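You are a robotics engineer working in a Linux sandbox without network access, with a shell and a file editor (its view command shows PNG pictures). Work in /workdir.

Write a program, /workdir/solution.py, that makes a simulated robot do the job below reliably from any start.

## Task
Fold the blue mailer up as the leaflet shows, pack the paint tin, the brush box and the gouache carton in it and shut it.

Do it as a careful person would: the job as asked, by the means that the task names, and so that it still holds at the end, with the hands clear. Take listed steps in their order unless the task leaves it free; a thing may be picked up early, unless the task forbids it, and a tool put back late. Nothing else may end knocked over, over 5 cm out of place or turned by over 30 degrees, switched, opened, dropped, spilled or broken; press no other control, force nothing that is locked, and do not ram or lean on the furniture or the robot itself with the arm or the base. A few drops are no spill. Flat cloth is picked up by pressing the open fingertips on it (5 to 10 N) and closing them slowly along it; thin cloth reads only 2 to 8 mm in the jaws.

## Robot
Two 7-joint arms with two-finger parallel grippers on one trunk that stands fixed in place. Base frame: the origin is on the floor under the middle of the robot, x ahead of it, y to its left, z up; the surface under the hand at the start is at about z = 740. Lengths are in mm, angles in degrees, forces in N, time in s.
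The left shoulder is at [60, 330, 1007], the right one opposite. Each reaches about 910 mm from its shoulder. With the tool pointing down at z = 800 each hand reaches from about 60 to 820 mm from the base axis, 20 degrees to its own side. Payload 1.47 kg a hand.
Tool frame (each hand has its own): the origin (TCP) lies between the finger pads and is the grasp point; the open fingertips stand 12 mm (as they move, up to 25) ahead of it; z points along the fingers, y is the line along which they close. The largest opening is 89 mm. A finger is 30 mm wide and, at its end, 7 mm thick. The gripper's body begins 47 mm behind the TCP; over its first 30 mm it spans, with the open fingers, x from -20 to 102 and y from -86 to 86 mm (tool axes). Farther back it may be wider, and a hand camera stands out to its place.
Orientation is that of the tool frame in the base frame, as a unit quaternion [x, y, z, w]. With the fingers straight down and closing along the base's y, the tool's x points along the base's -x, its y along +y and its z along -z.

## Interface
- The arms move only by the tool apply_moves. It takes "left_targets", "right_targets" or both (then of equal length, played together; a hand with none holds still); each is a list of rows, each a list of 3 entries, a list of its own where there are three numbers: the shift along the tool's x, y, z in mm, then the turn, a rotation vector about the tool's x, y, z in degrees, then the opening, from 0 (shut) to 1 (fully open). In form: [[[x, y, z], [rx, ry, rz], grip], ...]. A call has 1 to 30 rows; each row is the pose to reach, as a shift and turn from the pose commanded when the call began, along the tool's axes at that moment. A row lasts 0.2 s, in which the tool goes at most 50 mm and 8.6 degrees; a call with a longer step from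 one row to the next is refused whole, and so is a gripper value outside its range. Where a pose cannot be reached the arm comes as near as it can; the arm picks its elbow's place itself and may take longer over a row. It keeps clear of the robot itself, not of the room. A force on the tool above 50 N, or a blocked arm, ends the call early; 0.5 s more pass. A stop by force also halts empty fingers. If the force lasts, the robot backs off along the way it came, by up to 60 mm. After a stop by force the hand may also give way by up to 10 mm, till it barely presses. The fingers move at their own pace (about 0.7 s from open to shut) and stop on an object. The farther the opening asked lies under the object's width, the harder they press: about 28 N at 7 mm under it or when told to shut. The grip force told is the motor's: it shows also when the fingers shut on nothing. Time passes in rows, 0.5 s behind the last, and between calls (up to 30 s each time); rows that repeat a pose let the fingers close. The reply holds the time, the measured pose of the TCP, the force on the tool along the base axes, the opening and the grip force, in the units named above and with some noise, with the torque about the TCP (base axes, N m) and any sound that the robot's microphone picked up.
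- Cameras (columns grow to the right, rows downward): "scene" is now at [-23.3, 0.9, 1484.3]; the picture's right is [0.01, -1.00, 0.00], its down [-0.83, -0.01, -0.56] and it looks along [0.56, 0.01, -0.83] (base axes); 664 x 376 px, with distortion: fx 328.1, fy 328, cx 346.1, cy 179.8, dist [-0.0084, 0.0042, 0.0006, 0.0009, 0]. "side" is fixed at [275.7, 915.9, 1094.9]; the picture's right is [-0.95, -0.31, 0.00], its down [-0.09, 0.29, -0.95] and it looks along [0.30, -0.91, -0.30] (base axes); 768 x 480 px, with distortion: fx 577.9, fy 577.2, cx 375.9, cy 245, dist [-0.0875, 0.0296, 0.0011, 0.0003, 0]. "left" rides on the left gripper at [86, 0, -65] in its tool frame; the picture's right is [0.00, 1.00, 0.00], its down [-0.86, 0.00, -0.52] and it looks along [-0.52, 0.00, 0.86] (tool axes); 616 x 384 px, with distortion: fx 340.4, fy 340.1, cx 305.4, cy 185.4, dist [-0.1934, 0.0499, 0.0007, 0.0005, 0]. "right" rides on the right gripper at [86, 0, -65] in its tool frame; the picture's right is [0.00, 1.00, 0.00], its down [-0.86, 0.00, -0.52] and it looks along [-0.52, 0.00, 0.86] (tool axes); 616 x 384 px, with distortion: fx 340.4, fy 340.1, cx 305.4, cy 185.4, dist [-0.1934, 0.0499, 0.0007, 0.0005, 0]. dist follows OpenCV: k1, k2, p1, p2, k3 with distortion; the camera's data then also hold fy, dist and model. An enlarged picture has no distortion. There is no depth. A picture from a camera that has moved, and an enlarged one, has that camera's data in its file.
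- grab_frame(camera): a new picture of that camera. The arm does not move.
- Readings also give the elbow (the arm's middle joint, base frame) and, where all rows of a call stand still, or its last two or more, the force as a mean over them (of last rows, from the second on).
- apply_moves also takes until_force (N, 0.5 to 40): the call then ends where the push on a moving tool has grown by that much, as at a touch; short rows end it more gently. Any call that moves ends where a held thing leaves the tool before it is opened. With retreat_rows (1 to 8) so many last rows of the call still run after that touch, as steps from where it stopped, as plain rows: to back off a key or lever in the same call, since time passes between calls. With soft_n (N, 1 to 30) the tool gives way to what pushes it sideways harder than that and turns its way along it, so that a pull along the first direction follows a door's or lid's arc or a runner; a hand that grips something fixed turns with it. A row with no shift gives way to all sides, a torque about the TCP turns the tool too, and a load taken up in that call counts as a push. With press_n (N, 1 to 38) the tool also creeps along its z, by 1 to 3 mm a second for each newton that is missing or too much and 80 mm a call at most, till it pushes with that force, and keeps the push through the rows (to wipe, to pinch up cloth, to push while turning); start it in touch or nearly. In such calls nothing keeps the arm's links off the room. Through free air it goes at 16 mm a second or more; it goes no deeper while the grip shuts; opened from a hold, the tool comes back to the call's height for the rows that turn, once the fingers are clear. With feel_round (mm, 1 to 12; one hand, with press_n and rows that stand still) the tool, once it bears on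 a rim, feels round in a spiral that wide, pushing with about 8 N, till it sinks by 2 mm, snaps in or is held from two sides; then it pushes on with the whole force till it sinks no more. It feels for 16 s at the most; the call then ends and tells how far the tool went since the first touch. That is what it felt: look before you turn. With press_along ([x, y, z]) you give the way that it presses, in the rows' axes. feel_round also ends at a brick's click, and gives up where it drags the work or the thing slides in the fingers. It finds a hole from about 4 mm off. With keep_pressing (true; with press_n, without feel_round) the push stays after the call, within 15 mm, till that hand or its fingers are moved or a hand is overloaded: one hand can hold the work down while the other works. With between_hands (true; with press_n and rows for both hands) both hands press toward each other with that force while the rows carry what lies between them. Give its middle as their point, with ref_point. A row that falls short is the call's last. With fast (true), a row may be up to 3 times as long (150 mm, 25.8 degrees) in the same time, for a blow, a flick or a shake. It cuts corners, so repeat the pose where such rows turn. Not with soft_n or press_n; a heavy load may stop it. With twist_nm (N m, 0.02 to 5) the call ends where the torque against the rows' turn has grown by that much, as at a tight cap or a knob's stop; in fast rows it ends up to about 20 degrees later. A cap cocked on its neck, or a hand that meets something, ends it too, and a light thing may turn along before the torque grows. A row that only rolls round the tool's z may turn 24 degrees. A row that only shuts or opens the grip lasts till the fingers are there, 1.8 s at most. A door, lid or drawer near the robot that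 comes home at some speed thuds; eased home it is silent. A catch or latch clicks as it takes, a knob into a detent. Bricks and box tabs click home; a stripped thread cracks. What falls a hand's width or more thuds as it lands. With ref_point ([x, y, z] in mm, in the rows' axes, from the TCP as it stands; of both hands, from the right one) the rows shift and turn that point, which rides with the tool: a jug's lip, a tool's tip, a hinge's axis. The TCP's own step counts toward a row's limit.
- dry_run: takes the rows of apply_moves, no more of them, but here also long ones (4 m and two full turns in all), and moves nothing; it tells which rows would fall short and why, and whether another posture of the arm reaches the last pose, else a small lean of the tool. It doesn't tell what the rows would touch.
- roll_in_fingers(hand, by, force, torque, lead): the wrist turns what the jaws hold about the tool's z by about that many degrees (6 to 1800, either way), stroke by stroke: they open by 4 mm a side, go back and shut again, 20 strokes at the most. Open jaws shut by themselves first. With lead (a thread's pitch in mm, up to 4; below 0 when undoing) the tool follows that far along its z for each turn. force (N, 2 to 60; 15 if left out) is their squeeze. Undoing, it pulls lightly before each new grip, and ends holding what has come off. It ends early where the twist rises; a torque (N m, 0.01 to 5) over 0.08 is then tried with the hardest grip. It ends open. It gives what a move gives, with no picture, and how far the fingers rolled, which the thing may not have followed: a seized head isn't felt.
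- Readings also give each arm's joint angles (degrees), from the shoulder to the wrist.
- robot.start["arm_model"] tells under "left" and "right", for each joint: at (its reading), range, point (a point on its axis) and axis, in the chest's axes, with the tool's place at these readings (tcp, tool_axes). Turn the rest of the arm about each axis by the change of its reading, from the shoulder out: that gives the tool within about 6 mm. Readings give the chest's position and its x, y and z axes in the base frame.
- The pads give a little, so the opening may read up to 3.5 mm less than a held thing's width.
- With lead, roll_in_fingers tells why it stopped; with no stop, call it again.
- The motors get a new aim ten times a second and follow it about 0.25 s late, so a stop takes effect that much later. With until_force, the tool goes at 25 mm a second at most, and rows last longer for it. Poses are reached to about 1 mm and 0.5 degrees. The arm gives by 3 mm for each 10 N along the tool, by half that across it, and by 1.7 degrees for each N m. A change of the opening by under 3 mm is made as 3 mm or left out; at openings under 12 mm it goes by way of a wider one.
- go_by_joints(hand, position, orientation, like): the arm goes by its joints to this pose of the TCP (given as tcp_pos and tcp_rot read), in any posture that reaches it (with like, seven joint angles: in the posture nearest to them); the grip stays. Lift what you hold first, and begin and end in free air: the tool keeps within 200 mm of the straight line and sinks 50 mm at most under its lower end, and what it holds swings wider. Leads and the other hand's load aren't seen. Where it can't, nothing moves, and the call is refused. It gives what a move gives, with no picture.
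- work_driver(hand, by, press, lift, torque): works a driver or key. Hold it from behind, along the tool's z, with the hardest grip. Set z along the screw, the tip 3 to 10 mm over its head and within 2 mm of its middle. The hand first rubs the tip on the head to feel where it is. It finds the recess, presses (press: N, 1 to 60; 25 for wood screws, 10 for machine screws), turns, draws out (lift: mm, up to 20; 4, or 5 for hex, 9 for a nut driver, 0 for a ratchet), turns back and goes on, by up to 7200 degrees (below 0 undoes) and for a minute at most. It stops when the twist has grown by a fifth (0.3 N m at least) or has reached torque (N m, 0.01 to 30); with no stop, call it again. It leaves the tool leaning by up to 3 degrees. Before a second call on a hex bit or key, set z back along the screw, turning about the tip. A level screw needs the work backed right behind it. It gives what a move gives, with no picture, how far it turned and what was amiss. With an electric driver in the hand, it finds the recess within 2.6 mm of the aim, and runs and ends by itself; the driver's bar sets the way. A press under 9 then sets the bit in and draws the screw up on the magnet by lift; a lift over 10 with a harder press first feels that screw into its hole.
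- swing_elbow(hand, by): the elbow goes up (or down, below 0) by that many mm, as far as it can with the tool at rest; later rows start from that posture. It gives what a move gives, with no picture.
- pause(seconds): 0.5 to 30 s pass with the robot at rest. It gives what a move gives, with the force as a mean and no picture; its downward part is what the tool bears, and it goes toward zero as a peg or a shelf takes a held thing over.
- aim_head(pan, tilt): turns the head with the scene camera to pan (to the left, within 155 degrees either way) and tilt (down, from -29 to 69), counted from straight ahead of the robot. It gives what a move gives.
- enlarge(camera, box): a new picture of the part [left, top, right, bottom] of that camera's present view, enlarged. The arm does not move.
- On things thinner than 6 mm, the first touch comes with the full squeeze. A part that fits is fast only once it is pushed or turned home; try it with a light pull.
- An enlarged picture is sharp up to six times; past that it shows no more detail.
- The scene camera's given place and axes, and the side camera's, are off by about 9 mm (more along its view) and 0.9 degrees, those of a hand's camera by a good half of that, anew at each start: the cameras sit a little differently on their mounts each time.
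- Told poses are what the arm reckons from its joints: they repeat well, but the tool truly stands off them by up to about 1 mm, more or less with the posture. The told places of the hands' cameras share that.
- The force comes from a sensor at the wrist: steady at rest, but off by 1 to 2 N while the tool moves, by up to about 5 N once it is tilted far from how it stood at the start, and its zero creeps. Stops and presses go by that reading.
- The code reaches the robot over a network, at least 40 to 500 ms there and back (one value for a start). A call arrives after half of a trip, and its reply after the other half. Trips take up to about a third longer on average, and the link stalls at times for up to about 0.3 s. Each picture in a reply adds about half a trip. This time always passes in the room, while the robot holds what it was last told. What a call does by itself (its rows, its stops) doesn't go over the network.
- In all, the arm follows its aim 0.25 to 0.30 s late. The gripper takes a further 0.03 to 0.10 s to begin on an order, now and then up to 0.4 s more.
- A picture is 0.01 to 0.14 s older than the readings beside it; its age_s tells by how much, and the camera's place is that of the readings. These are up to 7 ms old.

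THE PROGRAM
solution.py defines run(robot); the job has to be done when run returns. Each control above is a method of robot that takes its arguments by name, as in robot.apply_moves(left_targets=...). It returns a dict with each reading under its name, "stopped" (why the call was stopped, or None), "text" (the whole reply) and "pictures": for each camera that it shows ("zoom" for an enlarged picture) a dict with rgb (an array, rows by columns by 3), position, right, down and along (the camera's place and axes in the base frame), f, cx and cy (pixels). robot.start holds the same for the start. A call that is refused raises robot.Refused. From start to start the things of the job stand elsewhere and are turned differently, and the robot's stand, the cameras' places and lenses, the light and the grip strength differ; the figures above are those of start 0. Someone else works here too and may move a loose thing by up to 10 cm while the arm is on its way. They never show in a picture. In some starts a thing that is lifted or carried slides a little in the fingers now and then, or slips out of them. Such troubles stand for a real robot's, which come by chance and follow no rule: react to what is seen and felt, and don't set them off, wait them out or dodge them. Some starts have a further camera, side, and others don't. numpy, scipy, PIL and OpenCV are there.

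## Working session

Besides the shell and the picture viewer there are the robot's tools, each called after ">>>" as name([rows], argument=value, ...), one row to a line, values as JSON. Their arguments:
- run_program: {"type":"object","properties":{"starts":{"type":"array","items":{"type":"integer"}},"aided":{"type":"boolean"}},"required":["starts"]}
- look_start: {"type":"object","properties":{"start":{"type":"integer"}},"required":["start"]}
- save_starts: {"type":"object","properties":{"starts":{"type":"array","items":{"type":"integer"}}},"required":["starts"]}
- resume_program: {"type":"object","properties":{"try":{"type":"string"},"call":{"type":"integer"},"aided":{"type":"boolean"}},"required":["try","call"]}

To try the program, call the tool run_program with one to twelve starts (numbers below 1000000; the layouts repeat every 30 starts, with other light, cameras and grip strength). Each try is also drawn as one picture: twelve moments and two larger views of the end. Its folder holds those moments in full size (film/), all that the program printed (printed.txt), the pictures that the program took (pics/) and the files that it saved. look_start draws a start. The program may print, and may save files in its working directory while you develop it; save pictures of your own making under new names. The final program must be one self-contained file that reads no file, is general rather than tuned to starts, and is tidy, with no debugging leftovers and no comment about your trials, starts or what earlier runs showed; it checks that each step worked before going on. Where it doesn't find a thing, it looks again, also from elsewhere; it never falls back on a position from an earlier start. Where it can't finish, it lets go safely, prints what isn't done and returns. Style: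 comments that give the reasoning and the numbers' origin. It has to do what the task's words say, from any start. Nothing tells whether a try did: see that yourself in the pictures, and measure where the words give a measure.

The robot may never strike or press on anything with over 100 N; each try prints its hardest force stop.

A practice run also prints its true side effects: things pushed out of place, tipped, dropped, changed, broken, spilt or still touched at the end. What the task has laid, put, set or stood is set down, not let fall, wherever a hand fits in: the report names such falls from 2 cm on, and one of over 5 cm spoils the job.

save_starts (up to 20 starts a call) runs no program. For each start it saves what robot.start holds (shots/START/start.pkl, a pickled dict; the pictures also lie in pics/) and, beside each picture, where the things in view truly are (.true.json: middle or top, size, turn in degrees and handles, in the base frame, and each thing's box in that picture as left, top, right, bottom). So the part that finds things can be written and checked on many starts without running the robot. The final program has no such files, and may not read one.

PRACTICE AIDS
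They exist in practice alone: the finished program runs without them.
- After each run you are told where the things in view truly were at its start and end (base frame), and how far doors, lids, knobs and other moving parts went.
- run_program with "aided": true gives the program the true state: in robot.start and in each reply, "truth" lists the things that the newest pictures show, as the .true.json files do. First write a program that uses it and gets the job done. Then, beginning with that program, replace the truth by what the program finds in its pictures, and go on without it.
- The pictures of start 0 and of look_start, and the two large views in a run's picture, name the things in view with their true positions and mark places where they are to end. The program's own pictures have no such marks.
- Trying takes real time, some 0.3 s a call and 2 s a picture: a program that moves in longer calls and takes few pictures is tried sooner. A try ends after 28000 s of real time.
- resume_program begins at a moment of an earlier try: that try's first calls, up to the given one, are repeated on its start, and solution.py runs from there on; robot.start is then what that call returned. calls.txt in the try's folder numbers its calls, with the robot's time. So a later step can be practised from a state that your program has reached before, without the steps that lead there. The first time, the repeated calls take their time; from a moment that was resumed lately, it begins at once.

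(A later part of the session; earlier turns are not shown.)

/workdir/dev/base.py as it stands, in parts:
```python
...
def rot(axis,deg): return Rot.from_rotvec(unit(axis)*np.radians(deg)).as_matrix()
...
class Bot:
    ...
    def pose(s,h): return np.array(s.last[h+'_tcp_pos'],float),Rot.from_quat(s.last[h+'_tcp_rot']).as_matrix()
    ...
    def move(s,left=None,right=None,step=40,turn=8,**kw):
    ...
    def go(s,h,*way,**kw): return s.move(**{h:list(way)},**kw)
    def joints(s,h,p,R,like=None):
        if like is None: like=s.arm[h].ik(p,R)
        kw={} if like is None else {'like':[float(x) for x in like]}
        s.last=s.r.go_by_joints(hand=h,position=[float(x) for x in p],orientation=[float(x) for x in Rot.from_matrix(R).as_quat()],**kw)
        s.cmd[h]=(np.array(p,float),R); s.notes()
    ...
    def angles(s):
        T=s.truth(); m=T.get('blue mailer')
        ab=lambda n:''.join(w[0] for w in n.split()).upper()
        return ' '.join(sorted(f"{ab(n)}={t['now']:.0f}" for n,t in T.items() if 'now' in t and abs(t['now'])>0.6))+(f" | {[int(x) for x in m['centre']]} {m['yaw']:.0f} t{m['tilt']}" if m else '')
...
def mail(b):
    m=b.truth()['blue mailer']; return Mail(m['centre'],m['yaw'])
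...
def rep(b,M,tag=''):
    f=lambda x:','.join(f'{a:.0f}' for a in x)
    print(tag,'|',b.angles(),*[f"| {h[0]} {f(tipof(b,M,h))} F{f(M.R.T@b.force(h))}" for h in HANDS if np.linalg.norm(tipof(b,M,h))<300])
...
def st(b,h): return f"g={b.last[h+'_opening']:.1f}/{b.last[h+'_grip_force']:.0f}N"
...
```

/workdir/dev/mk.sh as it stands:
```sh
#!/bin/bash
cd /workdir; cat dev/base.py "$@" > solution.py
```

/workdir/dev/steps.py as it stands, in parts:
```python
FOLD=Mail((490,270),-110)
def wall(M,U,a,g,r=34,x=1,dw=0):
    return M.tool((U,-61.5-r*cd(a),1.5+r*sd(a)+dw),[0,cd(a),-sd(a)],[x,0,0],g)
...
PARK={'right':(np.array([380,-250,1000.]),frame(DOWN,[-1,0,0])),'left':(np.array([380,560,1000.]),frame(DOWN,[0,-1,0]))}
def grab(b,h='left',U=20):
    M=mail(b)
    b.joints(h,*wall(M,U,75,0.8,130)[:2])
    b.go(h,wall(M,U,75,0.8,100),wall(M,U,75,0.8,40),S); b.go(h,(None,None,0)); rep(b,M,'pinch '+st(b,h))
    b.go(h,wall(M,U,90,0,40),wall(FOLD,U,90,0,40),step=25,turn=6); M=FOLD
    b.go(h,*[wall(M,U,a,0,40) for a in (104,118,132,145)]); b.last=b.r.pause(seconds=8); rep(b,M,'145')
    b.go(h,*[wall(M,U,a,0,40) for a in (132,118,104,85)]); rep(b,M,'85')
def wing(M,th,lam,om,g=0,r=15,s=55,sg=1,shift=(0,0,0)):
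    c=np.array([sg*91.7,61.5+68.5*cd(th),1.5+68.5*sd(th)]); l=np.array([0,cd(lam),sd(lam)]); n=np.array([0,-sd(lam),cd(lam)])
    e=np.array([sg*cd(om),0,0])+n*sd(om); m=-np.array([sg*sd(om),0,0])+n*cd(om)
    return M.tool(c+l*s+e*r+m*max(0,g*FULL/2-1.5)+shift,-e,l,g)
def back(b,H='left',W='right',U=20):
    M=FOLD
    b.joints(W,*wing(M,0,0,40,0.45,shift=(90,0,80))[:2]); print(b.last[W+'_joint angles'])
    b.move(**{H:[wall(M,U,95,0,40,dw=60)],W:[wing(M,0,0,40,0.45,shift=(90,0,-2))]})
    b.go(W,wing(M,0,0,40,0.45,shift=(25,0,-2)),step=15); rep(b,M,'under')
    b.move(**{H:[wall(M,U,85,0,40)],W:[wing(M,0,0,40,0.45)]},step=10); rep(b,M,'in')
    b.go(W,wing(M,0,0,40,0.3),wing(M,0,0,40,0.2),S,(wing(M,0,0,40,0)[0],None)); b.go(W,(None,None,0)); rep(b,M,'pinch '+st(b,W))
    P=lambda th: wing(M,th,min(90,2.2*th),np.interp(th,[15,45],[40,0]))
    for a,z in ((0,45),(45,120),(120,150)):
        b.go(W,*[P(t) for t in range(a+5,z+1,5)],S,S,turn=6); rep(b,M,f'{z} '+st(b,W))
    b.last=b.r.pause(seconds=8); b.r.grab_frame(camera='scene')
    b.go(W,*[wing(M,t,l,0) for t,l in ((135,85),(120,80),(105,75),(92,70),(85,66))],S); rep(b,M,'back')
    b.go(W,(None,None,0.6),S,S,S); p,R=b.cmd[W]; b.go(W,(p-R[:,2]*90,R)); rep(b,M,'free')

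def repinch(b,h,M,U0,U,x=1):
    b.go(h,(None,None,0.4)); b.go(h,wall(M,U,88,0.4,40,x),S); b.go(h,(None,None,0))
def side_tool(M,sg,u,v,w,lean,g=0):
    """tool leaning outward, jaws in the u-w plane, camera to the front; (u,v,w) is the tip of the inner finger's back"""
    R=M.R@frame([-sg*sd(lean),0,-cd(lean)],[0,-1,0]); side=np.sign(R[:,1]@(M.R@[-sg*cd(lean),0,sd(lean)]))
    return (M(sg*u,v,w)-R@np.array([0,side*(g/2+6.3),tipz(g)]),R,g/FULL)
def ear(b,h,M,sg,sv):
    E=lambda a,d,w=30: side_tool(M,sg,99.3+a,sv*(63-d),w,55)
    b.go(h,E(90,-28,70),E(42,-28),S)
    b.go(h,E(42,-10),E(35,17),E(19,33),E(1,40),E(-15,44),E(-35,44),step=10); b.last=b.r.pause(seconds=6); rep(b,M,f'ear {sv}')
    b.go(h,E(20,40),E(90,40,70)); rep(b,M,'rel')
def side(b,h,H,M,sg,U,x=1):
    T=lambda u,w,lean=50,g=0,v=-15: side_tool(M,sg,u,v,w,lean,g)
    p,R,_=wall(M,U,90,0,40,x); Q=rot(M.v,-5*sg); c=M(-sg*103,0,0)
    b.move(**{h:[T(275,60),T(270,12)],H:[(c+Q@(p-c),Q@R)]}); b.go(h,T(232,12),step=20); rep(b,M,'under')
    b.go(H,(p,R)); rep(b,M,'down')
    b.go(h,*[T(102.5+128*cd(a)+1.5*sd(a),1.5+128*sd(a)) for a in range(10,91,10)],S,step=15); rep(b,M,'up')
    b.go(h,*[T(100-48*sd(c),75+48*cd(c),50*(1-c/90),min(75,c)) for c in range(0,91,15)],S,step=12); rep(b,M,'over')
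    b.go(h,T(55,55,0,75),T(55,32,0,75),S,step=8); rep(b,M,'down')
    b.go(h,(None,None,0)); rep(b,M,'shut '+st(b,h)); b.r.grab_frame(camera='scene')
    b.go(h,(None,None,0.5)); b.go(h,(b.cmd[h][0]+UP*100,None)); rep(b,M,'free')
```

View /workdir/runs/030_start0/film.png

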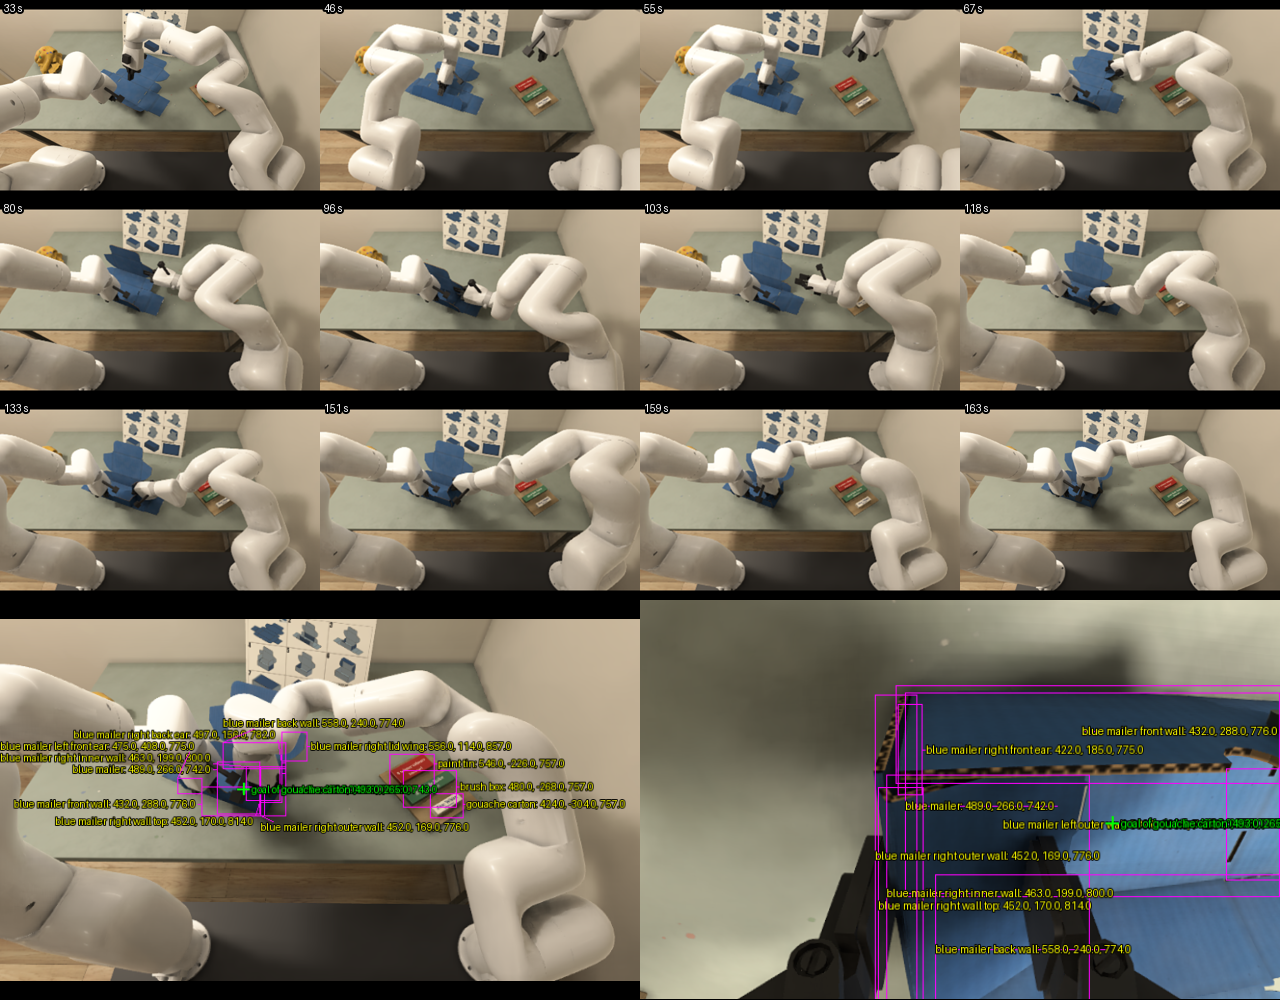

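```bash
cd /workdir; for r in 025 026 027 028 029; do echo == $r; cut -c1-220 runs/${r}_start0/printed.txt; done; cat runs/029_start0/calls.txt | tr '\n' ';' | cut -c1-1500
```

```text
== 025
110 0 reached 107 M0.20 | at 95 M0.12 zero -0.03 tilt 3 | set 54.9 later 54.9
110 15 reached 110 M0.16 | at 95 M0.12 zero -0.03 tilt 0 | set 64.2 later 64.2
   OFF left 15 12 ['left hand out of reach, approached as far as the arm can: row 12 (row 12: joint 6 at its end (1 is at the shoulder); short by 3.0 mm and 3.0 degrees)', "left joints allow a turn about the tool's z of:
== 026
   NOTE hardest press of base, trunk or arm so far: 31 N 38.0
[-1.4, -17.1, 0.2, 152.3, 14.0, 32.8, -131.2]
140 0 reached 139 tilt 0 M0.34>0.34 | set 71.9 later 71.9
140 10 reached 140 tilt 0 M0.44>0.38 | set 82.9 later 82.9
140 30 reached 139 tilt 0 M0.41>0.33 | set 82.9 later 82.9
140 60 reached 139 tilt 0 M0.47>0.38 | set 82.9 later 82.9
45 0 reached 45 tilt 0 M-0.17>-0.17 | set 65.8 later 65.8
== 027
   NOTE hardest press of base, trunk or arm so far: 31 N 39.3
((110, 2),) set 57.6
((110, 3),) set 62.0
((110, 8),) set 64.0
((48, 1), (110, 8)) set 64.0
((40, 3), (110, 8)) set 64.0
   OFF left 10 7 ['left hand out of reach, approached as far as the arm can: row 5 (row 5: joint 5, 7 at its end (1 is at the shoulder); short by 9.0 mm and 7.0 degrees)', "left joints allow a turn about the tool's z of:
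== 028
pinch g=3.2/25N | FW=72 | [518, 224, 742] -119 t0 | l 19,-68,46 F-0,1,8
145 | FW=144 LFE=-17 RFE=-17 | [487, 269, 741] -110 t0 | l 20,-26,29 F-0,2,8
85 | FW=86 LFE=-5 RFE=-5 | [489, 268, 742] -110 t0 | l 20,-64,48 F3,-3,13
[26.9, 26.8, 0.7, 110.5, 87.5, 31.1, -28.0]
under | BW=1 FW=86 L=1 LFE=-5 RFE=-5 RLW=4 | [487, 271, 787] -109 t9 | l 20,-58,102 F-1,-0,-0 | r 116,185,23 F2,1,-1
in | BW=1 FW=92 L=1 LFE=-5 LOW=1 RFE=-5 RLW=5 ROW=2 | [490, 270, 749] -109 t7 | l 19,-63,47 F0,-2,13 | r 92,185,25 F3,0,-1
pinch g=3.5/4N | FW=86 L=-1 LFE=-5 LOW=1 RFE=-5 RLW=38 ROW=1 | [492, 266, 743] -111 t2 | l 20,-62,47 F0,-0,12 | r 102,184,11 F-2,-1,-1
20 g=6.8/6N | BW=13 FW=92 L=17 LFE=-5 LOW=1 RFE=-5 RLW=32 ROW=1 | [491, 266, 749] -112 t7 | l 20,-63,47 F0,-1,12 | r 106,166,72 F-1,6,1
45 g=5.9/5N | BW=13 FW=97 L=65 LFE=-5 RFE=-5 RLW=4 ROW=2 | [489, 266, 755] -112 t12 | l 20,-63,47 F0,-2,13 | r 107,117,108 F-3,6,1
90 g=8.1/10N | BW=68 FW=91 L=28 LFE=-5 RBE=-1 RFE=-5 RLW=-1 ROW=2 | [489, 265, 747] -113 t5 | l 21,-64,47 F-0,-4,13 | r 108,68,128 F-2,5,1
120 g=8.4/11N | BW=102 FW=86 LFE=-5 RFE=-5 RLW=-1 ROW=1 | [489, 265, 741] -113 t0 | l 21,-64,47 F0,-4,14 | r 106,33,120 F-2,4,2
140 g=6.5/6N | BW=125 FW=86 L=-28 LFE=-5 RFE=-5 RLW=-1 ROW=1 | [489, 265, 741] -113 t0 | l 21,-64,47 F1,-4,14 | r 105,12,107 F-1,0,6
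back | BW=78 FW=88 L=-14 LFE=-5 RFE=-5 RLW=-1 ROW=1 | [490, 265, 744] -112 t3 | l 21,-63,47 F1,-2,13 | r 106,91,119 F1,2,-1
free | BW=67 FW=85 L=-5 LFE=-5 RFE=-5 RLW=6 | [491, 266, 742] -111 t0 | l 20,-63,47 F1,-2,12 | r 196,90,120 F0,0,-1
== 029
pinch g=3.2/25N | FW=72 | [518, 225, 741] -119 t0 | l 19,-68,46 F-1,1,8
145 | FW=144 LFE=-17 RFE=-17 | [487, 270, 741] -110 t0 | l 20,-26,29 F0,1,7
85 | FW=86 LFE=-6 RFE=-6 | [489, 269, 742] -110 t0 | l 20,-64,48 F1,-3,13
[27.1, 26.8, 0.3, 110.5, 87.9, 31.3, -27.9]
under | BW=2 FW=86 L=2 LFE=-6 RFE=-6 RLW=4 | [488, 272, 786] -109 t9 | l 19,-58,102 F-2,-1,0 | r 116,185,24 F2,1,-1
in | BW=2 FW=93 L=2 LFE=-6 LOW=1 RFE=-6 RLW=4 ROW=2 | [490, 271, 749] -109 t7 | l 19,-63,48 F-0,-3,13 | r 92,186,26 F3,1,-1
pinch g=2.7/14N | FW=86 L=-1 LFE=-6 LOW=1 RFE=-6 RLW=40 ROW=1 | [492, 266, 743] -111 t2 | l 21,-62,47 F1,-0,10 | r 103,184,12 F-2,-1,-0
45 g=3.2/13N | BW=12 FW=98 L=67 LFE=-6 RFE=-6 ROW=2 | [489, 265, 755] -112 t13 | l 21,-64,47 F2,-2,12 | r 107,118,110 F-3,6,1
120 g=3.2/13N | BW=107 FW=86 L=-15 LFE=-6 RFE=-6 RLW=-2 ROW=1 | [488, 264, 741] -113 t0 | l 21,-65,47 F2,-4,13 | r 106,34,121 F-4,4,2
150 g=3.2/14N | BW=137 FW=86 L=-46 LFE=-6 RBE=-2 RFE=-6 RLW=-3 | [488, 264, 741] -113 t0 | l 21,-65,47 F1,-3,13 | r 104,5,102 F1,-2,11
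back | BW=79 FW=87 L=-14 LFE=-6 RBE=-1 RFE=-6 RLW=-2 | [490, 265, 743] -112 t2 | l 22,-63,46 F4,-2,12 | r 106,92,121 F-3,0,-2
free | BW=76 FW=85 L=-14 LFE=-6 RBE=-1 RFE=-6 RLW=5 | [491, 267, 741] -111 t0 | l 21,-63,47 F2,-1,11 | r 196,90,120 F0,1,-1
[46.6, 20.9, -0.1, 153.7, -24.0, -50.0, -87.3]
ear -1 | BW=70 FW=88 LFE=-6 RBE=-1 RFE=141 RLW=5 | [489, 267, 742] -111 t0 | l -45,-62,42 F-1,-1,-0 | r 68,-19,24 F1,1,-0
rel | BW=70 FW=88 LBE=-1 LFE=-6 RBE=-1 RFE=82 | [490, 267, 742] -111 t0 | l -45,-62,42 F-0,-0,0 | r 192,-23,65 F0,0,-1
ear 1 | BW=71 FW=88 L=-14 LFE=-6 RBE=136 RFE=82 RLW=5 | [490, 267, 742] -111 t0 | l -45,-62,42 F-0,0,0 | r 69,20,25 F1,0,-1
rel | BW=70 FW=88 LFE=-6 RBE=80 RFE=82 RLW=5 | [490, 267, 742] -111 t0 | l -45,-62,42 F-0,-0,0 | r 192,23,64 F0,0,-1
1 2.6 s go_by_joints;2 7.8 s go_by_joints;3 10.0 s apply_moves;4 11.7 s apply_moves;5 13.2 s apply_moves;6 15.2 s apply_moves;7 17.0 s apply_moves;8 23.7 s apply_moves;9 25.1 s apply_moves;10 28.5 s apply_moves;11 30.7 s apply_moves;12 33.3 s apply_moves;13 38.0 s go_by_joints;14 39.1 s go_by_joints;15 40.7 s apply_moves;16 42.3 s apply_moves;17 44.1 s apply_moves;18 46.5 s apply_moves;19 55.2 s pause;20 57.8 s apply_moves;21 60.9 s go_by_joints;22 63.1 s apply_moves;23 64.8 s apply_moves;24 67.0 s apply_moves;25 68.7 s apply_moves;26 74.5 s apply_moves;27 80.3 s apply_moves;28 84.5 s apply_moves;29 86.9 s apply_moves;30 95.7 s pause;31 96.1 s grab_frame;32 98.2 s apply_moves;33 100.4 s apply_moves;34 102.6 s apply_moves;35 104.4 s apply_moves;36 105.8 s apply_moves;37 107.2 s apply_moves;38 111.5 s go_by_joints;39 113.3 s apply_moves;40 117.7 s apply_moves;41 124.4 s pause;42 127.0 s apply_moves;43 129.0 s apply_moves;44 133.4 s apply_moves;45 140.1 s pause;46 142.7 s apply_moves;
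```

```bash
cd /workdir; python - <<'E'
s=open('dev/steps.py').read()
a=s.index('def grab('); z=s.index('def wing(')
s=s[:a]+'''def settle(b,h,P,n=2,lim=15):
    for i in range(n):
        e=np.clip(P[0]-b.pose(h)[0],-lim,lim); b.go(h,(b.cmd[h][0]+e,None),S,step=10)
def grab(b,h='left',U=20):
    M=mail(b)
    b.joints(h,*wall(M,U,75,0.8,130)[:2])
    b.go(h,wall(M,U,75,0.8,100),wall(M,U,75,0.8,40),S); b.go(h,(None,None,0)); rep(b,M,'pinch '+st(b,h))
    b.go(h,wall(M,U,90,0,44),wall(FOLD,U,90,0,44),step=25,turn=6); M=FOLD; rep(b,M,'carried')
    b.go(h,*[wall(M,U,a,0,44) for a in (104,118,132,145,152)]); b.last=b.r.pause(seconds=8); rep(b,M,'145')
    b.go(h,*[wall(M,U,a,0,44) for a in (132,118,104,88)]); rep(b,M,'85')
    b.go(h,(None,None,0.3)); rep(b,M,'open'); b.go(h,wall(M,U,88,0.3,42)); b.go(h,(None,None,0))
'''+s[z:]
a=s.index('def back('); z=s.index('def repinch(')
s=s[:a]+'''def back(b,H='left',W='right',U=20,TH=155):
    M=FOLD
    b.joints(W,*wing(M,0,0,40,0.45,shift=(90,0,80))[:2])
    b.move(**{H:[wall(M,U,95,0,42,dw=60)],W:[wing(M,0,0,40,0.45,shift=(90,0,-2))]})
    b.go(W,wing(M,0,0,40,0.45,shift=(25,0,-2)),step=15)
    b.move(**{H:[wall(M,U,85,0,41)],W:[wing(M,0,0,40,0.45)]},step=10); rep(b,M,'in')
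    b.go(W,wing(M,0,0,40,0.3),wing(M,0,0,40,0.2),S,(wing(M,0,0,40,0)[0],None)); b.go(W,(None,None,0)); rep(b,M,'pinch '+st(b,W))
    P=lambda th: wing(M,th,min(95,2.2*th),np.interp(th,[15,45],[40,0]))
    b.go(H,wall(M,U,82,0,41))
    for a,z in ((0,120),(120,TH)):
        b.go(W,*[P(t) for t in range(a+5,z+1,5)],S,S,turn=6); rep(b,M,f'{z} '+st(b,W))
    settle(b,W,P(TH)); rep(b,M,'settled')
    b.last=b.r.pause(seconds=8)
    b.go(W,*[wing(M,t,l,0) for t,l in ((135,90),(120,87),(105,84),(90,80))],S); rep(b,M,'back')
    b.go(W,(None,None,0.6),S,S,S); p,R=b.cmd[W]; b.go(W,(p-R[:,2]*90,R)); rep(b,M,'free')
    b.last=b.r.pause(seconds=8); rep(b,M,'later')
'''+s[z:]
open('dev/steps.py','w').write(s)
E
cat dev/e7.py dev/e9.py; cat > dev/e8.py <<'E'
def run(robot):
    b=Bot(robot); b.hp='hardest press of base, trunk or arm so far: 31 N'
    grab(b); back(b)
E
dev/mk.sh dev/steps.py dev/e8.py
```

```text
def run(robot):
    b=Bot(robot); M=Mail((420,520),-90); h='left'
    A=lambda w,f,g: M.tool((0,0,w),[0,-sd(f),-cd(f)],[1,0,0],g/FULL,off=(0,-g/2-6.3,tipz(g)))
    b.joints(h,*A(100,0,FULL)[:2])
    for g in (FULL,72,50,0):
        o=''
        for f in (3,20,40):
            b.go(h,A(14,f,g),S,S); b.go(h,A(-14,f,g),until_force=3)
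            G=b.last['left_opening']; w=tipof(b,M,h,(0,-G/2-6.3,tipz(G)))[2]
            b.go(h,A(w-8,f,g),S,S,step=3); G2=b.last['left_opening']
            o+=f"| f{f} g{G:.1f} w{w:.1f} > g{G2:.1f} w{tipof(b,M,h,(0,-G2/2-6.3,tipz(G2)))[2]:.1f} F{b.force(h)[2]:.0f} "
            b.go(h,A(14,f,g))
        print(o)
def run(robot):
    b=Bot(robot); M=mail(b); h='left'
    fw=lambda: b.truth()['front wall']['now']
    b.joints(h,*wall(M,-50,75,0.8,130)[:2]); a3=fw()
    for seq in (((110,2),),((110,3),),((110,8),),((48,1),(110,8)),((40,3),(110,8)),((30,5),),((90,8),),((110,8),)):
        M=mail(b); e=max(a3,62); b.go(h,wall(M,-50,e,0.8,r=100),wall(M,-50,e,0.8,r=40)); b.go(h,(None,None,0))
        for a,t in seq:
            b.go(h,wall(M,-50,a,0,r=40),*[S]*(5*t-3),turn=8)
        e=min(a,85); b.go(h,wall(M,-50,e,0,r=40),(None,None,0.8),wall(M,-50,e,0.8,r=100)); a3=fw()
        print(seq,f'set {a3:.1f}')
```

>>> resume_program(try="024_start0", call=13, aided=true)

```text
start 0: the program ran to its end; ended at 118 s after 27 calls; force stops 0; side effects: kit mailer front is still touched; picture: runs/031_start0/film.png
truly, at the start (base frame, mm): blue mailer middle [510.0, 226.0, 741.0], turned -120.0 degrees; paint tin middle [546.0, -226.0, 757.0], turned -57.0 degrees; blue mailer inside top [514.0, 224.0, 743.0], turned -120.0 degrees; brush box middle [480.0, -268.0, 757.0], turned -57.0 degrees; gouache carton middle [424.0, -304.0, 757.0], turned -57.0 degrees; blue mailer right front ear middle [365.0, 163.0, 741.0], turned to -0.0 degrees (shut 90.0, open 0.0); blue mailer right outer wall middle [441.0, 107.0, 741.0], turned to 0.0 degrees (shut 90.0, open 0.0); blue mailer right wall top middle [422.0, 74.0, 741.0], turned to 0.0 degrees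 (shut 90.0, open 0.0); blue mailer front wall middle [427.0, 274.0, 741.0], turned to 0.0 degrees (shut 90.0, open 0.0); goods board middle [487.0, -264.0, 744.0], turned -57.0 degrees; blue mailer right inner wall middle [404.0, 42.0, 741.0], turned to 0.0 degrees (shut 90.0, open 0.0); blue mailer right back ear middle [529.0, 69.0, 741.0], turned to 0.0 degrees (shut 90.0, open 0.0); blue mailer back wall middle [594.0, 178.0, 741.0], turned to -0.0 degrees (shut 90.0, open 0.0); blue mailer left front ear middle [492.0, 384.0, 741.0], turned to -0.0 degrees (shut 90.0, open 0.0); blue mailer left outer wall middle [579.0, 346.0, 741.0], turned to 0.0 degrees (shut 90.0, open 0.0); blue mailer right lid wing middle [617.0, 29.0, 741.0], turned to 0.0 degrees (shut 90.0, open 0.0)
truly, at the end (base frame, mm): blue mailer middle [488.0, 268.0, 742.0], turned -110.0 degrees; paint tin middle [546.0, -226.0, 757.0], turned -57.0 degrees; blue mailer inside top [492.0, 267.0, 743.0], turned -110.0 degrees; brush box middle [480.0, -268.0, 757.0], turned -57.0 degrees; gouache carton middle [424.0, -304.0, 757.0], turned -57.0 degrees; blue mailer front wall middle [426.0, 291.0, 775.0], turned to 82.3 degrees (shut 90.0, open 0.0); blue mailer right lid wing middle [547.0, 121.0, 860.0], turned to 5.9 degrees (shut 90.0, open 0.0); blue mailer right front ear middle [376.0, 175.0, 773.0], turned to -14.0 degrees (shut 90.0, open 0.0); blue mailer right back ear middle [522.0, 124.0, 772.0], turned to -32.5 degrees (shut 90.0, open 0.0); blue mailer back wall middle [551.0, 245.0, 776.0], turned to 80.4 degrees (shut 90.0, open 0.0); blue mailer right inner wall middle [414.0, 68.0, 742.0], turned to -0.0 degrees (shut 90.0, open 0.0); blue mailer left front ear middle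 [464.0, 412.0, 774.0], turned to -14.0 degrees (shut 90.0, open 0.0); blue mailer right wall top middle [427.0, 103.0, 742.0], turned to -0.0 degrees (shut 90.0, open 0.0); blue mailer right outer wall middle [440.0, 139.0, 742.0], turned to 0.0 degrees (shut 90.0, open 0.0); blue mailer left outer wall middle [536.0, 398.0, 742.0], turned to 0.1 degrees (shut 90.0, open 0.0); blue mailer lid middle [590.0, 231.0, 858.0], turned to -26.4 degrees (shut 90.0, open 0.0)
truly, parts that move: blue mailer right front ear turns from 90 (shut) to 0 (open) degrees: -0 at the start, -30.7 to -0 on the way, -14 at the end; blue mailer right outer wall turns from 90 (shut) to 0 (open) degrees: 0 at the start, 0 to 1.4 on the way, 0 at the end; blue mailer right wall top turns from 90 (shut) to 0 (open) degrees: 0 at the start, 0 to 0 on the way, -0 at the end; blue mailer front wall turns from 90 (shut) to 0 (open) degrees: 0 at the start, 0 to 149.1 on the way, 82.3 at the end; blue mailer right inner wall turns from 90 (shut) to 0 (open) degrees: 0 at the start, 0 to 0 on the way, -0 at the end; blue mailer right back ear turns from 90 (shut) to 0 (open) degrees: 0 at the start, -69.7 to 0.1 on the way, -32.5 at the end; blue mailer back wall turns from 90 (shut) to 0 (open) degrees: -0 at the start, -0.1 to 159.7 on the way, 80.4 at the end; blue mailer left front ear turns from 90 (shut) to 0 (open) degrees: -0 at the start, -30.7 to -0 on the way, -14 at the end
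pinch g=3.2/25N | FW=72 | [518, 224, 742] -119 t0 | l 19,-68,46 F-0,1,8
carried | FW=88 | [492, 266, 742] -111 t0 | l 21,-59,48 F2,2,5
145 | FW=149 LFE=-31 RFE=-31 | [491, 268, 741] -110 t0 | l 19,-20,25 F-1,4,7
85 | FW=88 LFE=-14 RFE=-14 | [488, 268, 742] -110 t0 | l 20,-63,48 F0,-1,6
open | FW=88 LFE=-14 RFE=-14 | [488, 268, 742] -110 t0 | l 20,-63,48 F0,-0,0
in | BW=1 FW=92 L=1 LFE=-14 LOW=1 RFE=-14 RLW=4 ROW=1 | [489, 271, 749] -109 t7 | l 19,-65,43 F-2,0,2 | r 92,185,25 F3,1,-1
pinch g=4.9/3N | FW=87 L=-1 LFE=-14 LOW=1 RFE=-14 RLW=36 | [488, 267, 744] -111 t2 | l 21,-65,43 F3,1,2 | r 102,184,11 F-2,-1,-1
120 g=3.2/26N | BW=105 FW=84 L=-9 LFE=-14 RFE=-14 RLW=-2 ROW=1 | [483, 267, 741] -113 t0 | l 20,-71,43 F1,-7,8 | r 106,27,123 F0,2,8
155 g=3.2/25N | BW=141 FW=83 L=-44 LFE=-14 RBE=-7 RFE=-14 RLW=-1 | [485, 267, 741] -112 t0 | l 21,-70,43 F2,-3,6 | r 103,-4,100 F3,-3,19
settled | BW=148 FW=83 L=-53 LFE=-14 RBE=-26 RFE=-14 RLW=-2 | [485, 267, 741] -112 t0 | l 21,-69,43 F2,-3,5 | r 103,-9,88 F-2,-7,30
back | BW=87 FW=84 L=-9 LFE=-14 RBE=-36 RFE=-14 RLW=-1 | [488, 266, 744] -111 t2 | l 21,-67,42 F4,1,3 | r 105,70,124 F-4,-1,-1
free | BW=86 FW=82 L=-24 LFE=-14 RBE=-36 RFE=-14 RLW=6 | [488, 268, 741] -110 t0 | l 20,-67,43 F-1,0,0 | r 197,70,124 F0,0,-1
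later | BW=80 FW=82 L=-26 LFE=-14 RBE=-33 RFE=-14 RLW=6 | [488, 268, 742] -110 t0 | l 20,-67,42 F-0,0,0 | r 197,71,124 F0,0,-1
```

```bash
cd /workdir; python - <<'E'
s=open('dev/steps.py').read()
a=s.index('def grab('); z=s.index('def wing(')
s=s[:a]+'''RG=46
def grab(b,h='left',U=20):
    M=mail(b)
    b.joints(h,*wall(M,U,72,0.8,130)[:2])
    b.go(h,wall(M,U,72,0.8,100),wall(M,U,72,0.8,40),S); b.go(h,(None,None,0)); rep(b,M,'pinch '+st(b,h))
    b.go(h,wall(M,U,80,0,48),wall(FOLD,U,80,0,48),wall(FOLD,U,90,0,RG),step=25,turn=6); M=FOLD; rep(b,M,'carried')
'''+s[z:]
a=s.index('def back('); z=s.index('def repinch(')
s=s[:a]+'''def back(b,H='left',W='right',U=20,TH=158):
    M=FOLD
    b.joints(W,*wing(M,0,0,40,0.45,shift=(90,0,80))[:2])
    b.move(**{H:[wall(M,U,60,0,RG,dw=60)],W:[wing(M,0,0,40,0.45,shift=(90,0,-2))]}); rep(b,M,'lift')
    b.go(W,wing(M,0,0,40,0.45,shift=(25,0,-2)),step=15); rep(b,M,'under')
    b.move(**{H:[wall(M,U,95,0,RG-1)],W:[wing(M,0,0,40,0.45)]},step=10); rep(b,M,'in')
    b.go(W,wing(M,0,0,40,0.3),wing(M,0,0,40,0.2),S,(wing(M,0,0,40,0)[0],None)); b.go(W,(None,None,0)); rep(b,M,'pinch '+st(b,W))
    P=lambda th: wing(M,th,np.interp(th,[0,40,110,TH],[0,85,90,120]),np.interp(th,[15,45],[40,0]))
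    b.go(W,*[P(t) for t in range(5,46,5)],S,turn=6); rep(b,M,'45 '+st(b,W))
    b.go(W,*[P(t) for t in range(50,111,5)],S,turn=6); rep(b,M,'110 '+st(b,W))
    b.go(H,wall(M,U,57,0,RG-1)); rep(b,M,'lean')
    b.go(W,*[P(t) for t in np.linspace(115,TH,8)],S,S,turn=6); rep(b,M,'over '+st(b,W))
    b.last=b.r.pause(seconds=8); rep(b,M,'held')
    b.go(W,*[wing(M,t,l,0) for t,l in ((135,108),(120,100),(105,92),(90,82))],S); rep(b,M,'back')
    b.go(H,wall(M,U,90,0,RG-1))
    b.go(W,(None,None,0.6),S,S,S); p,R=b.cmd[W]; b.go(W,(p-R[:,2]*90,R)); rep(b,M,'free')
    for i in range(3): b.last=b.r.pause(seconds=1.5); print(b.angles())
'''+s[z:]
open('dev/steps.py','w').write(s)
E
dev/mk.sh dev/steps.py dev/e8.py
```

```text
(no output)
```

>>> resume_program(try="024_start0", call=13, aided=true)

```text
start 0: the program ran to its end; ended at 94 s after 22 calls; force stops 0; side effects: kit mailer front is still touched; picture: runs/032_start0/film.png
truly, at the start (base frame, mm): blue mailer middle [510.0, 226.0, 741.0], turned -120.0 degrees; paint tin middle [546.0, -226.0, 757.0], turned -57.0 degrees; blue mailer inside top [514.0, 224.0, 743.0], turned -120.0 degrees; brush box middle [480.0, -268.0, 757.0], turned -57.0 degrees; gouache carton middle [424.0, -304.0, 757.0], turned -57.0 degrees; blue mailer right front ear middle [365.0, 163.0, 741.0], turned to -0.0 degrees (shut 90.0, open 0.0); blue mailer right outer wall middle [441.0, 107.0, 741.0], turned to 0.0 degrees (shut 90.0, open 0.0); blue mailer right wall top middle [422.0, 74.0, 741.0], turned to 0.0 degrees (shut 90.0, open 0.0); blue mailer front wall middle [427.0, 274.0, 741.0], turned to 0.0 degrees (shut 90.0, open 0.0); goods board middle [487.0, -264.0, 744.0], turned -57.0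 degrees; blue mailer right inner wall middle [404.0, 42.0, 741.0], turned to 0.0 degrees (shut 90.0, open 0.0); blue mailer right back ear middle [529.0, 69.0, 741.0], turned to 0.0 degrees (shut 90.0, open 0.0); blue mailer back wall middle [594.0, 178.0, 741.0], turned to -0.0 degrees (shut 90.0, open 0.0); blue mailer left front ear middle [492.0, 384.0, 741.0], turned to -0.0 degrees (shut 90.0, open 0.0); blue mailer left outer wall middle [579.0, 346.0, 741.0], turned to 0.0 degrees (shut 90.0, open 0.0); blue mailer right lid wing middle [617.0, 29.0, 741.0], turned to 0.0 degrees (shut 90.0, open 0.0)
truly, at the end (base frame, mm): blue mailer middle [489.0, 269.0, 742.0], turned -110.0 degrees; paint tin middle [546.0, -226.0, 757.0], turned -57.0 degrees; blue mailer inside top [493.0, 268.0, 743.0], turned -110.0 degrees; brush box middle [480.0, -268.0, 757.0], turned -57.0 degrees; gouache carton middle [424.0, -304.0, 757.0], turned -57.0 degrees; blue mailer front wall middle [431.0, 290.0, 776.0], turned to 89.5 degrees (shut 90.0, open 0.0); blue mailer right lid wing middle [519.0, 133.0, 870.0], turned to 7.4 degrees (shut 90.0, open 0.0); blue mailer right front ear middle [387.0, 170.0, 775.0], turned to -0.1 degrees (shut 90.0, open 0.0); blue mailer right back ear middle [512.0, 126.0, 774.0], turned to -12.3 degrees (shut 90.0, open 0.0); blue mailer back wall middle [550.0, 247.0, 776.0], turned to 84.6 degrees (shut 90.0, open 0.0); blue mailer right inner wall middle [416.0, 69.0, 742.0], turned to 0.0 degrees (shut 90.0, open 0.0); blue mailer right wall top middle [429.0, 104.0, 742.0], turned to 0.0 degrees (shut 90.0, open 0.0); blue mailer left front ear middle [475.0, 410.0, 775.0], turned to 0.0 degrees (shut 90.0, open 0.0); blue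 mailer right outer wall middle [442.0, 139.0, 742.0], turned to 0.1 degrees (shut 90.0, open 0.0); blue mailer lid middle [563.0, 242.0, 869.0], turned to -4.2 degrees (shut 90.0, open 0.0); blue mailer left outer wall middle [536.0, 399.0, 742.0], turned to 0.2 degrees (shut 90.0, open 0.0)
truly, parts that move: blue mailer right front ear turns from 90 (shut) to 0 (open) degrees: -0 at the start, -0.1 to -0 on the way, -0.1 at the end; blue mailer right outer wall turns from 90 (shut) to 0 (open) degrees: 0 at the start, 0 to 1.6 on the way, 0.1 at the end; blue mailer right wall top turns from 90 (shut) to 0 (open) degrees: 0 at the start, 0 to 0 on the way, 0 at the end; blue mailer front wall turns from 90 (shut) to 0 (open) degrees: 0 at the start, 0 to 105.6 on the way, 89.5 at the end; blue mailer right inner wall turns from 90 (shut) to 0 (open) degrees: 0 at the start, 0 to 0 on the way, 0 at the end; blue mailer right back ear turns from 90 (shut) to 0 (open) degrees: 0 at the start, -27.8 to 0 on the way, -12.3 at the end; blue mailer back wall turns from 90 (shut) to 0 (open) degrees: -0 at the start, -0 to 148.1 on the way, 84.6 at the end; blue mailer left front ear turns from 90 (shut) to 0 (open) degrees: -0 at the start, -0 to -0 on the way, 0 at the end
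pinch g=3.2/25N | FW=70 | [517, 224, 741] -119 t0 | l 20,-71,45 F-0,2,6
carried | FW=89 | [489, 269, 742] -110 t0 | l 20,-62,48 F0,0,1
lift | BW=3 FW=48 L=2 | [487, 270, 788] -110 t12 | l 20,-85,101 F-0,0,-0 | r 181,185,24 F1,1,-0
under | BW=2 FW=49 L=2 RLW=4 | [489, 272, 789] -109 t11 | l 19,-84,101 F-2,0,0 | r 116,185,23 F2,1,-1
in | BW=4 FW=95 L=2 RLW=17 | [491, 274, 743] -107 t1 | l 18,-57,48 F-3,-1,2 | r 92,185,24 F4,1,-1
pinch g=2.7/24N | BW=1 FW=94 L=-1 RLW=40 | [490, 268, 742] -110 t0 | l 21,-57,48 F-0,1,4 | r 103,184,11 F1,-1,-1
45 g=3.2/25N | BW=16 FW=106 L=60 LOW=1 ROW=2 | [485, 270, 752] -111 t10 | l 19,-60,48 F-1,-3,6 | r 108,120,106 F2,7,1
110 g=3.2/25N | BW=100 FW=97 L=-9 ROW=1 | [485, 270, 741] -111 t0 | l 20,-61,47 F-2,-4,6 | r 107,41,123 F2,4,3
lean | BW=106 FW=57 L=-15 | [489, 269, 742] -111 t0 | l 19,-87,40 F-3,-2,6 | r 107,40,121 F-0,4,0
over g=4.3/26N | BW=142 FW=57 L=-18 RBE=-9 RLW=2 | [488, 269, 741] -110 t0 | l 20,-87,40 F-2,-2,5 | r 106,-26,88 F8,1,20
held | BW=148 FW=57 L=-26 RBE=-28 RLW=1 | [488, 269, 741] -110 t0 | l 20,-87,40 F-3,-3,6 | r 106,-28,83 F4,2,10
back | BW=89 FW=57 L=-7 RBE=-12 | [489, 269, 742] -110 t0 | l 20,-86,40 F-0,-1,4 | r 106,69,124 F0,1,-2
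free | BW=85 FW=90 L=-4 RBE=-12 RLW=7 | [489, 269, 742] -110 t0 | l 20,-62,47 F-1,0,1 | r 197,69,125 F0,0,-1
BW=85 FW=90 L=-4 RBE=-12 RLW=7 | [489, 269, 742] -110 t0
BW=85 FW=90 L=-4 RBE=-12 RLW=7 | [489, 269, 742] -110 t0
BW=85 FW=90 L=-4 RBE=-12 RLW=7 | [489, 269, 742] -110 t0
```

```bash
cd /workdir; python - <<'E'
s=open('dev/steps.py').read()
s=s.replace("def wall(M,U,a,g,r=34,x=1,dw=0):","def wall(M,U,a,g,r=34,x=-1,dw=0):").replace("def grab(b,h='left',U=20):","def grab(b,h='left',U=-45):").replace("W='right',U=20,TH=158","W='right',U=-45,TH=161")
s=s.replace("for t,l in ((135,108),(120,100),(105,92),(90,82))],S); rep(b,M,'back')","for t,l in ((135,105),(120,95),(105,85))],wing(M,90,76,-25),*[S]*6,wing(M,90,78,0),S); rep(b,M,'back')")
s=s.replace("    for i in range(3): b.last=b.r.pause(seconds=1.5); print(b.angles())\n","")
s=s.replace("b.go(h,E(90,-28,70),E(42,-28),S)","b.go(h,E(90,-38,70),E(42,-38),S)")
s=s.replace("def side(b,h,H,M,sg,U,x=1):","def side(b,h,H,M,sg,U,x=-1):").replace("p,R,_=wall(M,U,90,0,40,x); Q=rot(M.v,-5*sg)","p,R=b.cmd[H]; Q=rot(M.v,-5*sg)")
s=s.replace("b.go(h,(None,None,0.5)); b.go(h,(b.cmd[h][0]+UP*100,None)); rep(b,M,'free')","b.go(h,(None,None,0.5)); b.go(h,(b.cmd[h][0]+UP*70,None)); rep(b,M,'free')")
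s=s.replace("b.go(h,T(55,55,0,75),T(55,32,0,75),S,step=8); rep(b,M,'down')","b.go(h,T(55,55,0,75),S,step=8); rep(b,M,'55'); b.go(h,T(55,32,0,75),S,step=8); rep(b,M,'down')")
open('dev/steps.py','w').write(s)
E
cat > dev/e8.py <<'E'
def run(robot):
    b=Bot(robot); b.hp='hardest press of base, trunk or arm so far: 31 N'
    grab(b); back(b); M=FOLD
    b.joints('right',*side_tool(M,1,200,-100,90,55)[:2]); print(b.last['right_joint angles'])
    ear(b,'right',M,1,-1); ear(b,'right',M,1,1)
    side(b,'right','left',M,1,-45)
E
dev/mk.sh dev/steps.py dev/e8.py
```

```text
(no output)
```

>>> resume_program(try="024_start0", call=13, aided=true)

```text
start 0: the program ran to its end; ended at 146 s after 39 calls; force stops 0; side effects: kit mailer front is still touched; picture: runs/033_start0/film.png
truly, at the start (base frame, mm): blue mailer middle [510.0, 226.0, 741.0], turned -120.0 degrees; paint tin middle [546.0, -226.0, 757.0], turned -57.0 degrees; blue mailer inside top [514.0, 224.0, 743.0], turned -120.0 degrees; brush box middle [480.0, -268.0, 757.0], turned -57.0 degrees; gouache carton middle [424.0, -304.0, 757.0], turned -57.0 degrees; blue mailer right front ear middle [365.0, 163.0, 741.0], turned to -0.0 degrees (shut 90.0, open 0.0); blue mailer right outer wall middle [441.0, 107.0, 741.0], turned to 0.0 degrees (shut 90.0, open 0.0); blue mailer right wall top middle [422.0, 74.0, 741.0], turned to 0.0 degrees (shut 90.0, open 0.0); blue mailer front wall middle [427.0, 274.0, 741.0], turned to 0.0 degrees (shut 90.0, open 0.0); goods board middle [487.0, -264.0, 744.0], turned -57.0 degrees; blue mailer right inner wall middle [404.0, 42.0, 741.0], turned to 0.0 degrees (shut 90.0, open 0.0); blue mailer right back ear middle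 [529.0, 69.0, 741.0], turned to 0.0 degrees (shut 90.0, open 0.0); blue mailer back wall middle [594.0, 178.0, 741.0], turned to -0.0 degrees (shut 90.0, open 0.0); blue mailer left front ear middle [492.0, 384.0, 741.0], turned to -0.0 degrees (shut 90.0, open 0.0); blue mailer left outer wall middle [579.0, 346.0, 741.0], turned to 0.0 degrees (shut 90.0, open 0.0); blue mailer right lid wing middle [617.0, 29.0, 741.0], turned to 0.0 degrees (shut 90.0, open 0.0)
truly, at the end (base frame, mm): blue mailer middle [489.0, 269.0, 742.0], turned -110.0 degrees; paint tin middle [546.0, -226.0, 757.0], turned -57.0 degrees; blue mailer inside top [493.0, 268.0, 743.0], turned -110.0 degrees; brush box middle [480.0, -268.0, 757.0], turned -57.0 degrees; gouache carton middle [424.0, -304.0, 757.0], turned -57.0 degrees; blue mailer right inner wall middle [448.0, 157.0, 820.0], turned to 62.1 degrees (shut 90.0, open 0.0); blue mailer front wall middle [431.0, 291.0, 776.0], turned to 89.5 degrees (shut 90.0, open 0.0); blue mailer right wall top middle [438.0, 130.0, 798.0], turned to 34.9 degrees (shut 90.0, open 0.0); blue mailer right front ear middle [422.0, 186.0, 775.0], turned to 86.5 degrees (shut 90.0, open 0.0); blue mailer left front ear middle [475.0, 410.0, 775.0], turned to 0.0 degrees (shut 90.0, open 0.0); blue mailer right outer wall middle [446.0, 151.0, 768.0], turned to 49.9 degrees (shut 90.0, open 0.0); blue mailer right back ear middle [491.0, 158.0, 779.0], turned to 81.3 degrees (shut 90.0, open 0.0); blue mailer right lid wing middle [529.0, 129.0, 869.0], turned to -1.8 degrees (shut 90.0, open 0.0); blue mailer left outer wall middle [537.0, 399.0, 742.0], turned to 0.3 degrees (shut 90.0, open 0.0); blue mailer lid middle [569.0, 240.0,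 868.0], turned to -0.7 degrees (shut 90.0, open 0.0); blue mailer back wall middle [553.0, 246.0, 776.0], turned to 80.0 degrees (shut 90.0, open 0.0)
truly, parts that move: blue mailer right front ear turns from 90 (shut) to 0 (open) degrees: -0 at the start, -0.1 to 142.3 on the way, 86.5 at the end; blue mailer right outer wall turns from 90 (shut) to 0 (open) degrees: 0 at the start, 0 to 89.8 on the way, 49.9 at the end; blue mailer right wall top turns from 90 (shut) to 0 (open) degrees: 0 at the start, 0 to 69.7 on the way, 34.9 at the end; blue mailer front wall turns from 90 (shut) to 0 (open) degrees: 0 at the start, 0 to 105.1 on the way, 89.5 at the end; blue mailer right inner wall turns from 90 (shut) to 0 (open) degrees: 0 at the start, 0 to 114.5 on the way, 62.1 at the end; blue mailer right back ear turns from 90 (shut) to 0 (open) degrees: 0 at the start, -32.1 to 140 on the way, 81.3 at the end; blue mailer back wall turns from 90 (shut) to 0 (open) degrees: -0 at the start, -0 to 100.6 on the way, 80 at the end; blue mailer left front ear turns from 90 (shut) to 0 (open) degrees: -0 at the start, -0 to -0 on the way, 0 at the end
N | BW=2 FW=94 L=-1 RLW=39 | [489, 268, 742] -111 t0 | l -44,-57,48 F1,1,4 | r 102,184,10 F-2,-1,-0
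45 g=3.2/18N | BW=14 FW=105 L=62 LOW=1 RLW=-1 ROW=1 | [484, 270, 752] -113 t10 | l -44,-59,48 F1,-3,5 | r 107,118,105 F-1,6,0
110 g=3.2/18N | BW=90 FW=97 L=1 LOW=1 RLW=-3 ROW=1 | [480, 270, 741] -114 t0 | l -46,-61,48 F-1,-6,6 | r 106,42,126 F2,5,7
lean | BW=101 FW=57 L=-9 RLW=-2 | [485, 267, 741] -112 t0 | l -44,-88,40 F1,-4,7 | r 105,40,125 F-1,4,5
over g=7.3/21N | FW=57 L=-12 RBE=-9 | [486, 267, 741] -112 t0 | l -44,-87,40 F3,-1,2 | r 103,-34,87 F4,-5,21
held | FW=57 L=-27 RBE=-32 | [486, 267, 741] -112 t0 | l -44,-87,40 F3,-0,1 | r 102,-32,83 F1,-2,14
back | BW=86 FW=57 L=-7 RBE=-14 RLW=-2 | [486, 267, 742] -112 t0 | l -44,-87,40 F1,-1,4 | r 105,72,124 F-2,2,-1
free | BW=85 FW=90 L=-4 LBE=-14 RBE=-14 RLW=-2 | [489, 269, 742] -110 t0 | l -45,-61,47 F-0,1,3 | r 196,73,124 F0,-0,-1
[46.7, 23.5, 0.6, 153.3, -23.7, -52.1, -88.7]
ear -1 | BW=83 FW=90 L=-3 RBE=-14 RFE=142 RLW=-2 | [489, 269, 742] -110 t0 | l -45,-62,47 F1,-1,3 | r 68,-19,25 F1,1,-1
rel | BW=83 FW=90 RBE=-14 RFE=84 RLW=-2 | [489, 269, 742] -110 t0 | l -45,-61,47 F1,-0,3 | r 193,-23,65 F0,0,-0
ear 1 | BW=76 FW=90 L=-2 RBE=139 RFE=84 RLW=-2 | [490, 270, 741] -110 t0 | l -45,-61,47 F0,0,2 | r 68,19,25 F1,0,-1
rel | BW=76 FW=90 RBE=81 RFE=83 RLW=-2 | [489, 269, 742] -110 t0 | l -45,-62,47 F1,-0,3 | r 193,23,64 F0,1,-1
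under | BW=76 FW=89 LBE=-13 LOW=2 LWT=2 RBE=81 RFE=83 ROW=2 | [490, 270, 751] -110 t4 | l -49,-61,53 F1,0,4 | r 236,-15,7 F1,1,-1
down | BW=77 FW=90 LBE=-13 LWT=1 RBE=81 RFE=83 RIW=4 ROW=8 RWT=4 | [489, 270, 742] -110 t0 | l -46,-62,47 F-2,0,1 | r 236,-15,7 F2,1,-1
up | BW=77 FW=90 LWT=1 RBE=88 RFE=89 RIW=5 RLW=-2 ROW=86 RWT=6 | [489, 269, 742] -110 t0 | l -45,-61,47 F-0,0,1 | r 108,-15,124 F0,0,-1
over | BW=78 FW=90 L=-2 RBE=96 RFE=90 RIW=20 RLW=-2 ROW=89 RWT=70 | [489, 269, 742] -110 t0 | l -45,-62,47 F1,-0,2 | r 95,-15,69 F-0,-0,2
55 | BW=78 FW=90 L=-2 RBE=95 RFE=90 RIW=60 RLW=-2 ROW=90 RWT=57 | [489, 269, 741] -110 t0 | l -45,-62,47 F-0,-1,1 | r 98,-16,49 F0,-1,2
down | BW=78 FW=90 LWT=1 RBE=91 RFE=90 RIW=85 RLW=-2 ROW=89 RWT=53 | [489, 269, 741] -110 t0 | l -45,-62,47 F1,-1,2 | r 98,-15,26 F-0,-1,2
shut g=22.4/24N | BW=79 FW=90 L=-1 RBE=89 RFE=90 RIW=114 RLW=-2 ROW=90 RWT=49 | [488, 267, 741] -111 t0 | l -43,-61,47 F5,-0,2 | r 97,-15,27 F-4,-1,2
free | BW=80 FW=90 L=-1 RBE=81 RFE=86 RIW=62 RLW=-2 ROW=50 RWT=35 | [489, 269, 742] -110 t0 | l -45,-61,47 F0,0,1 | r 99,-16,94 F0,-0,-1
```

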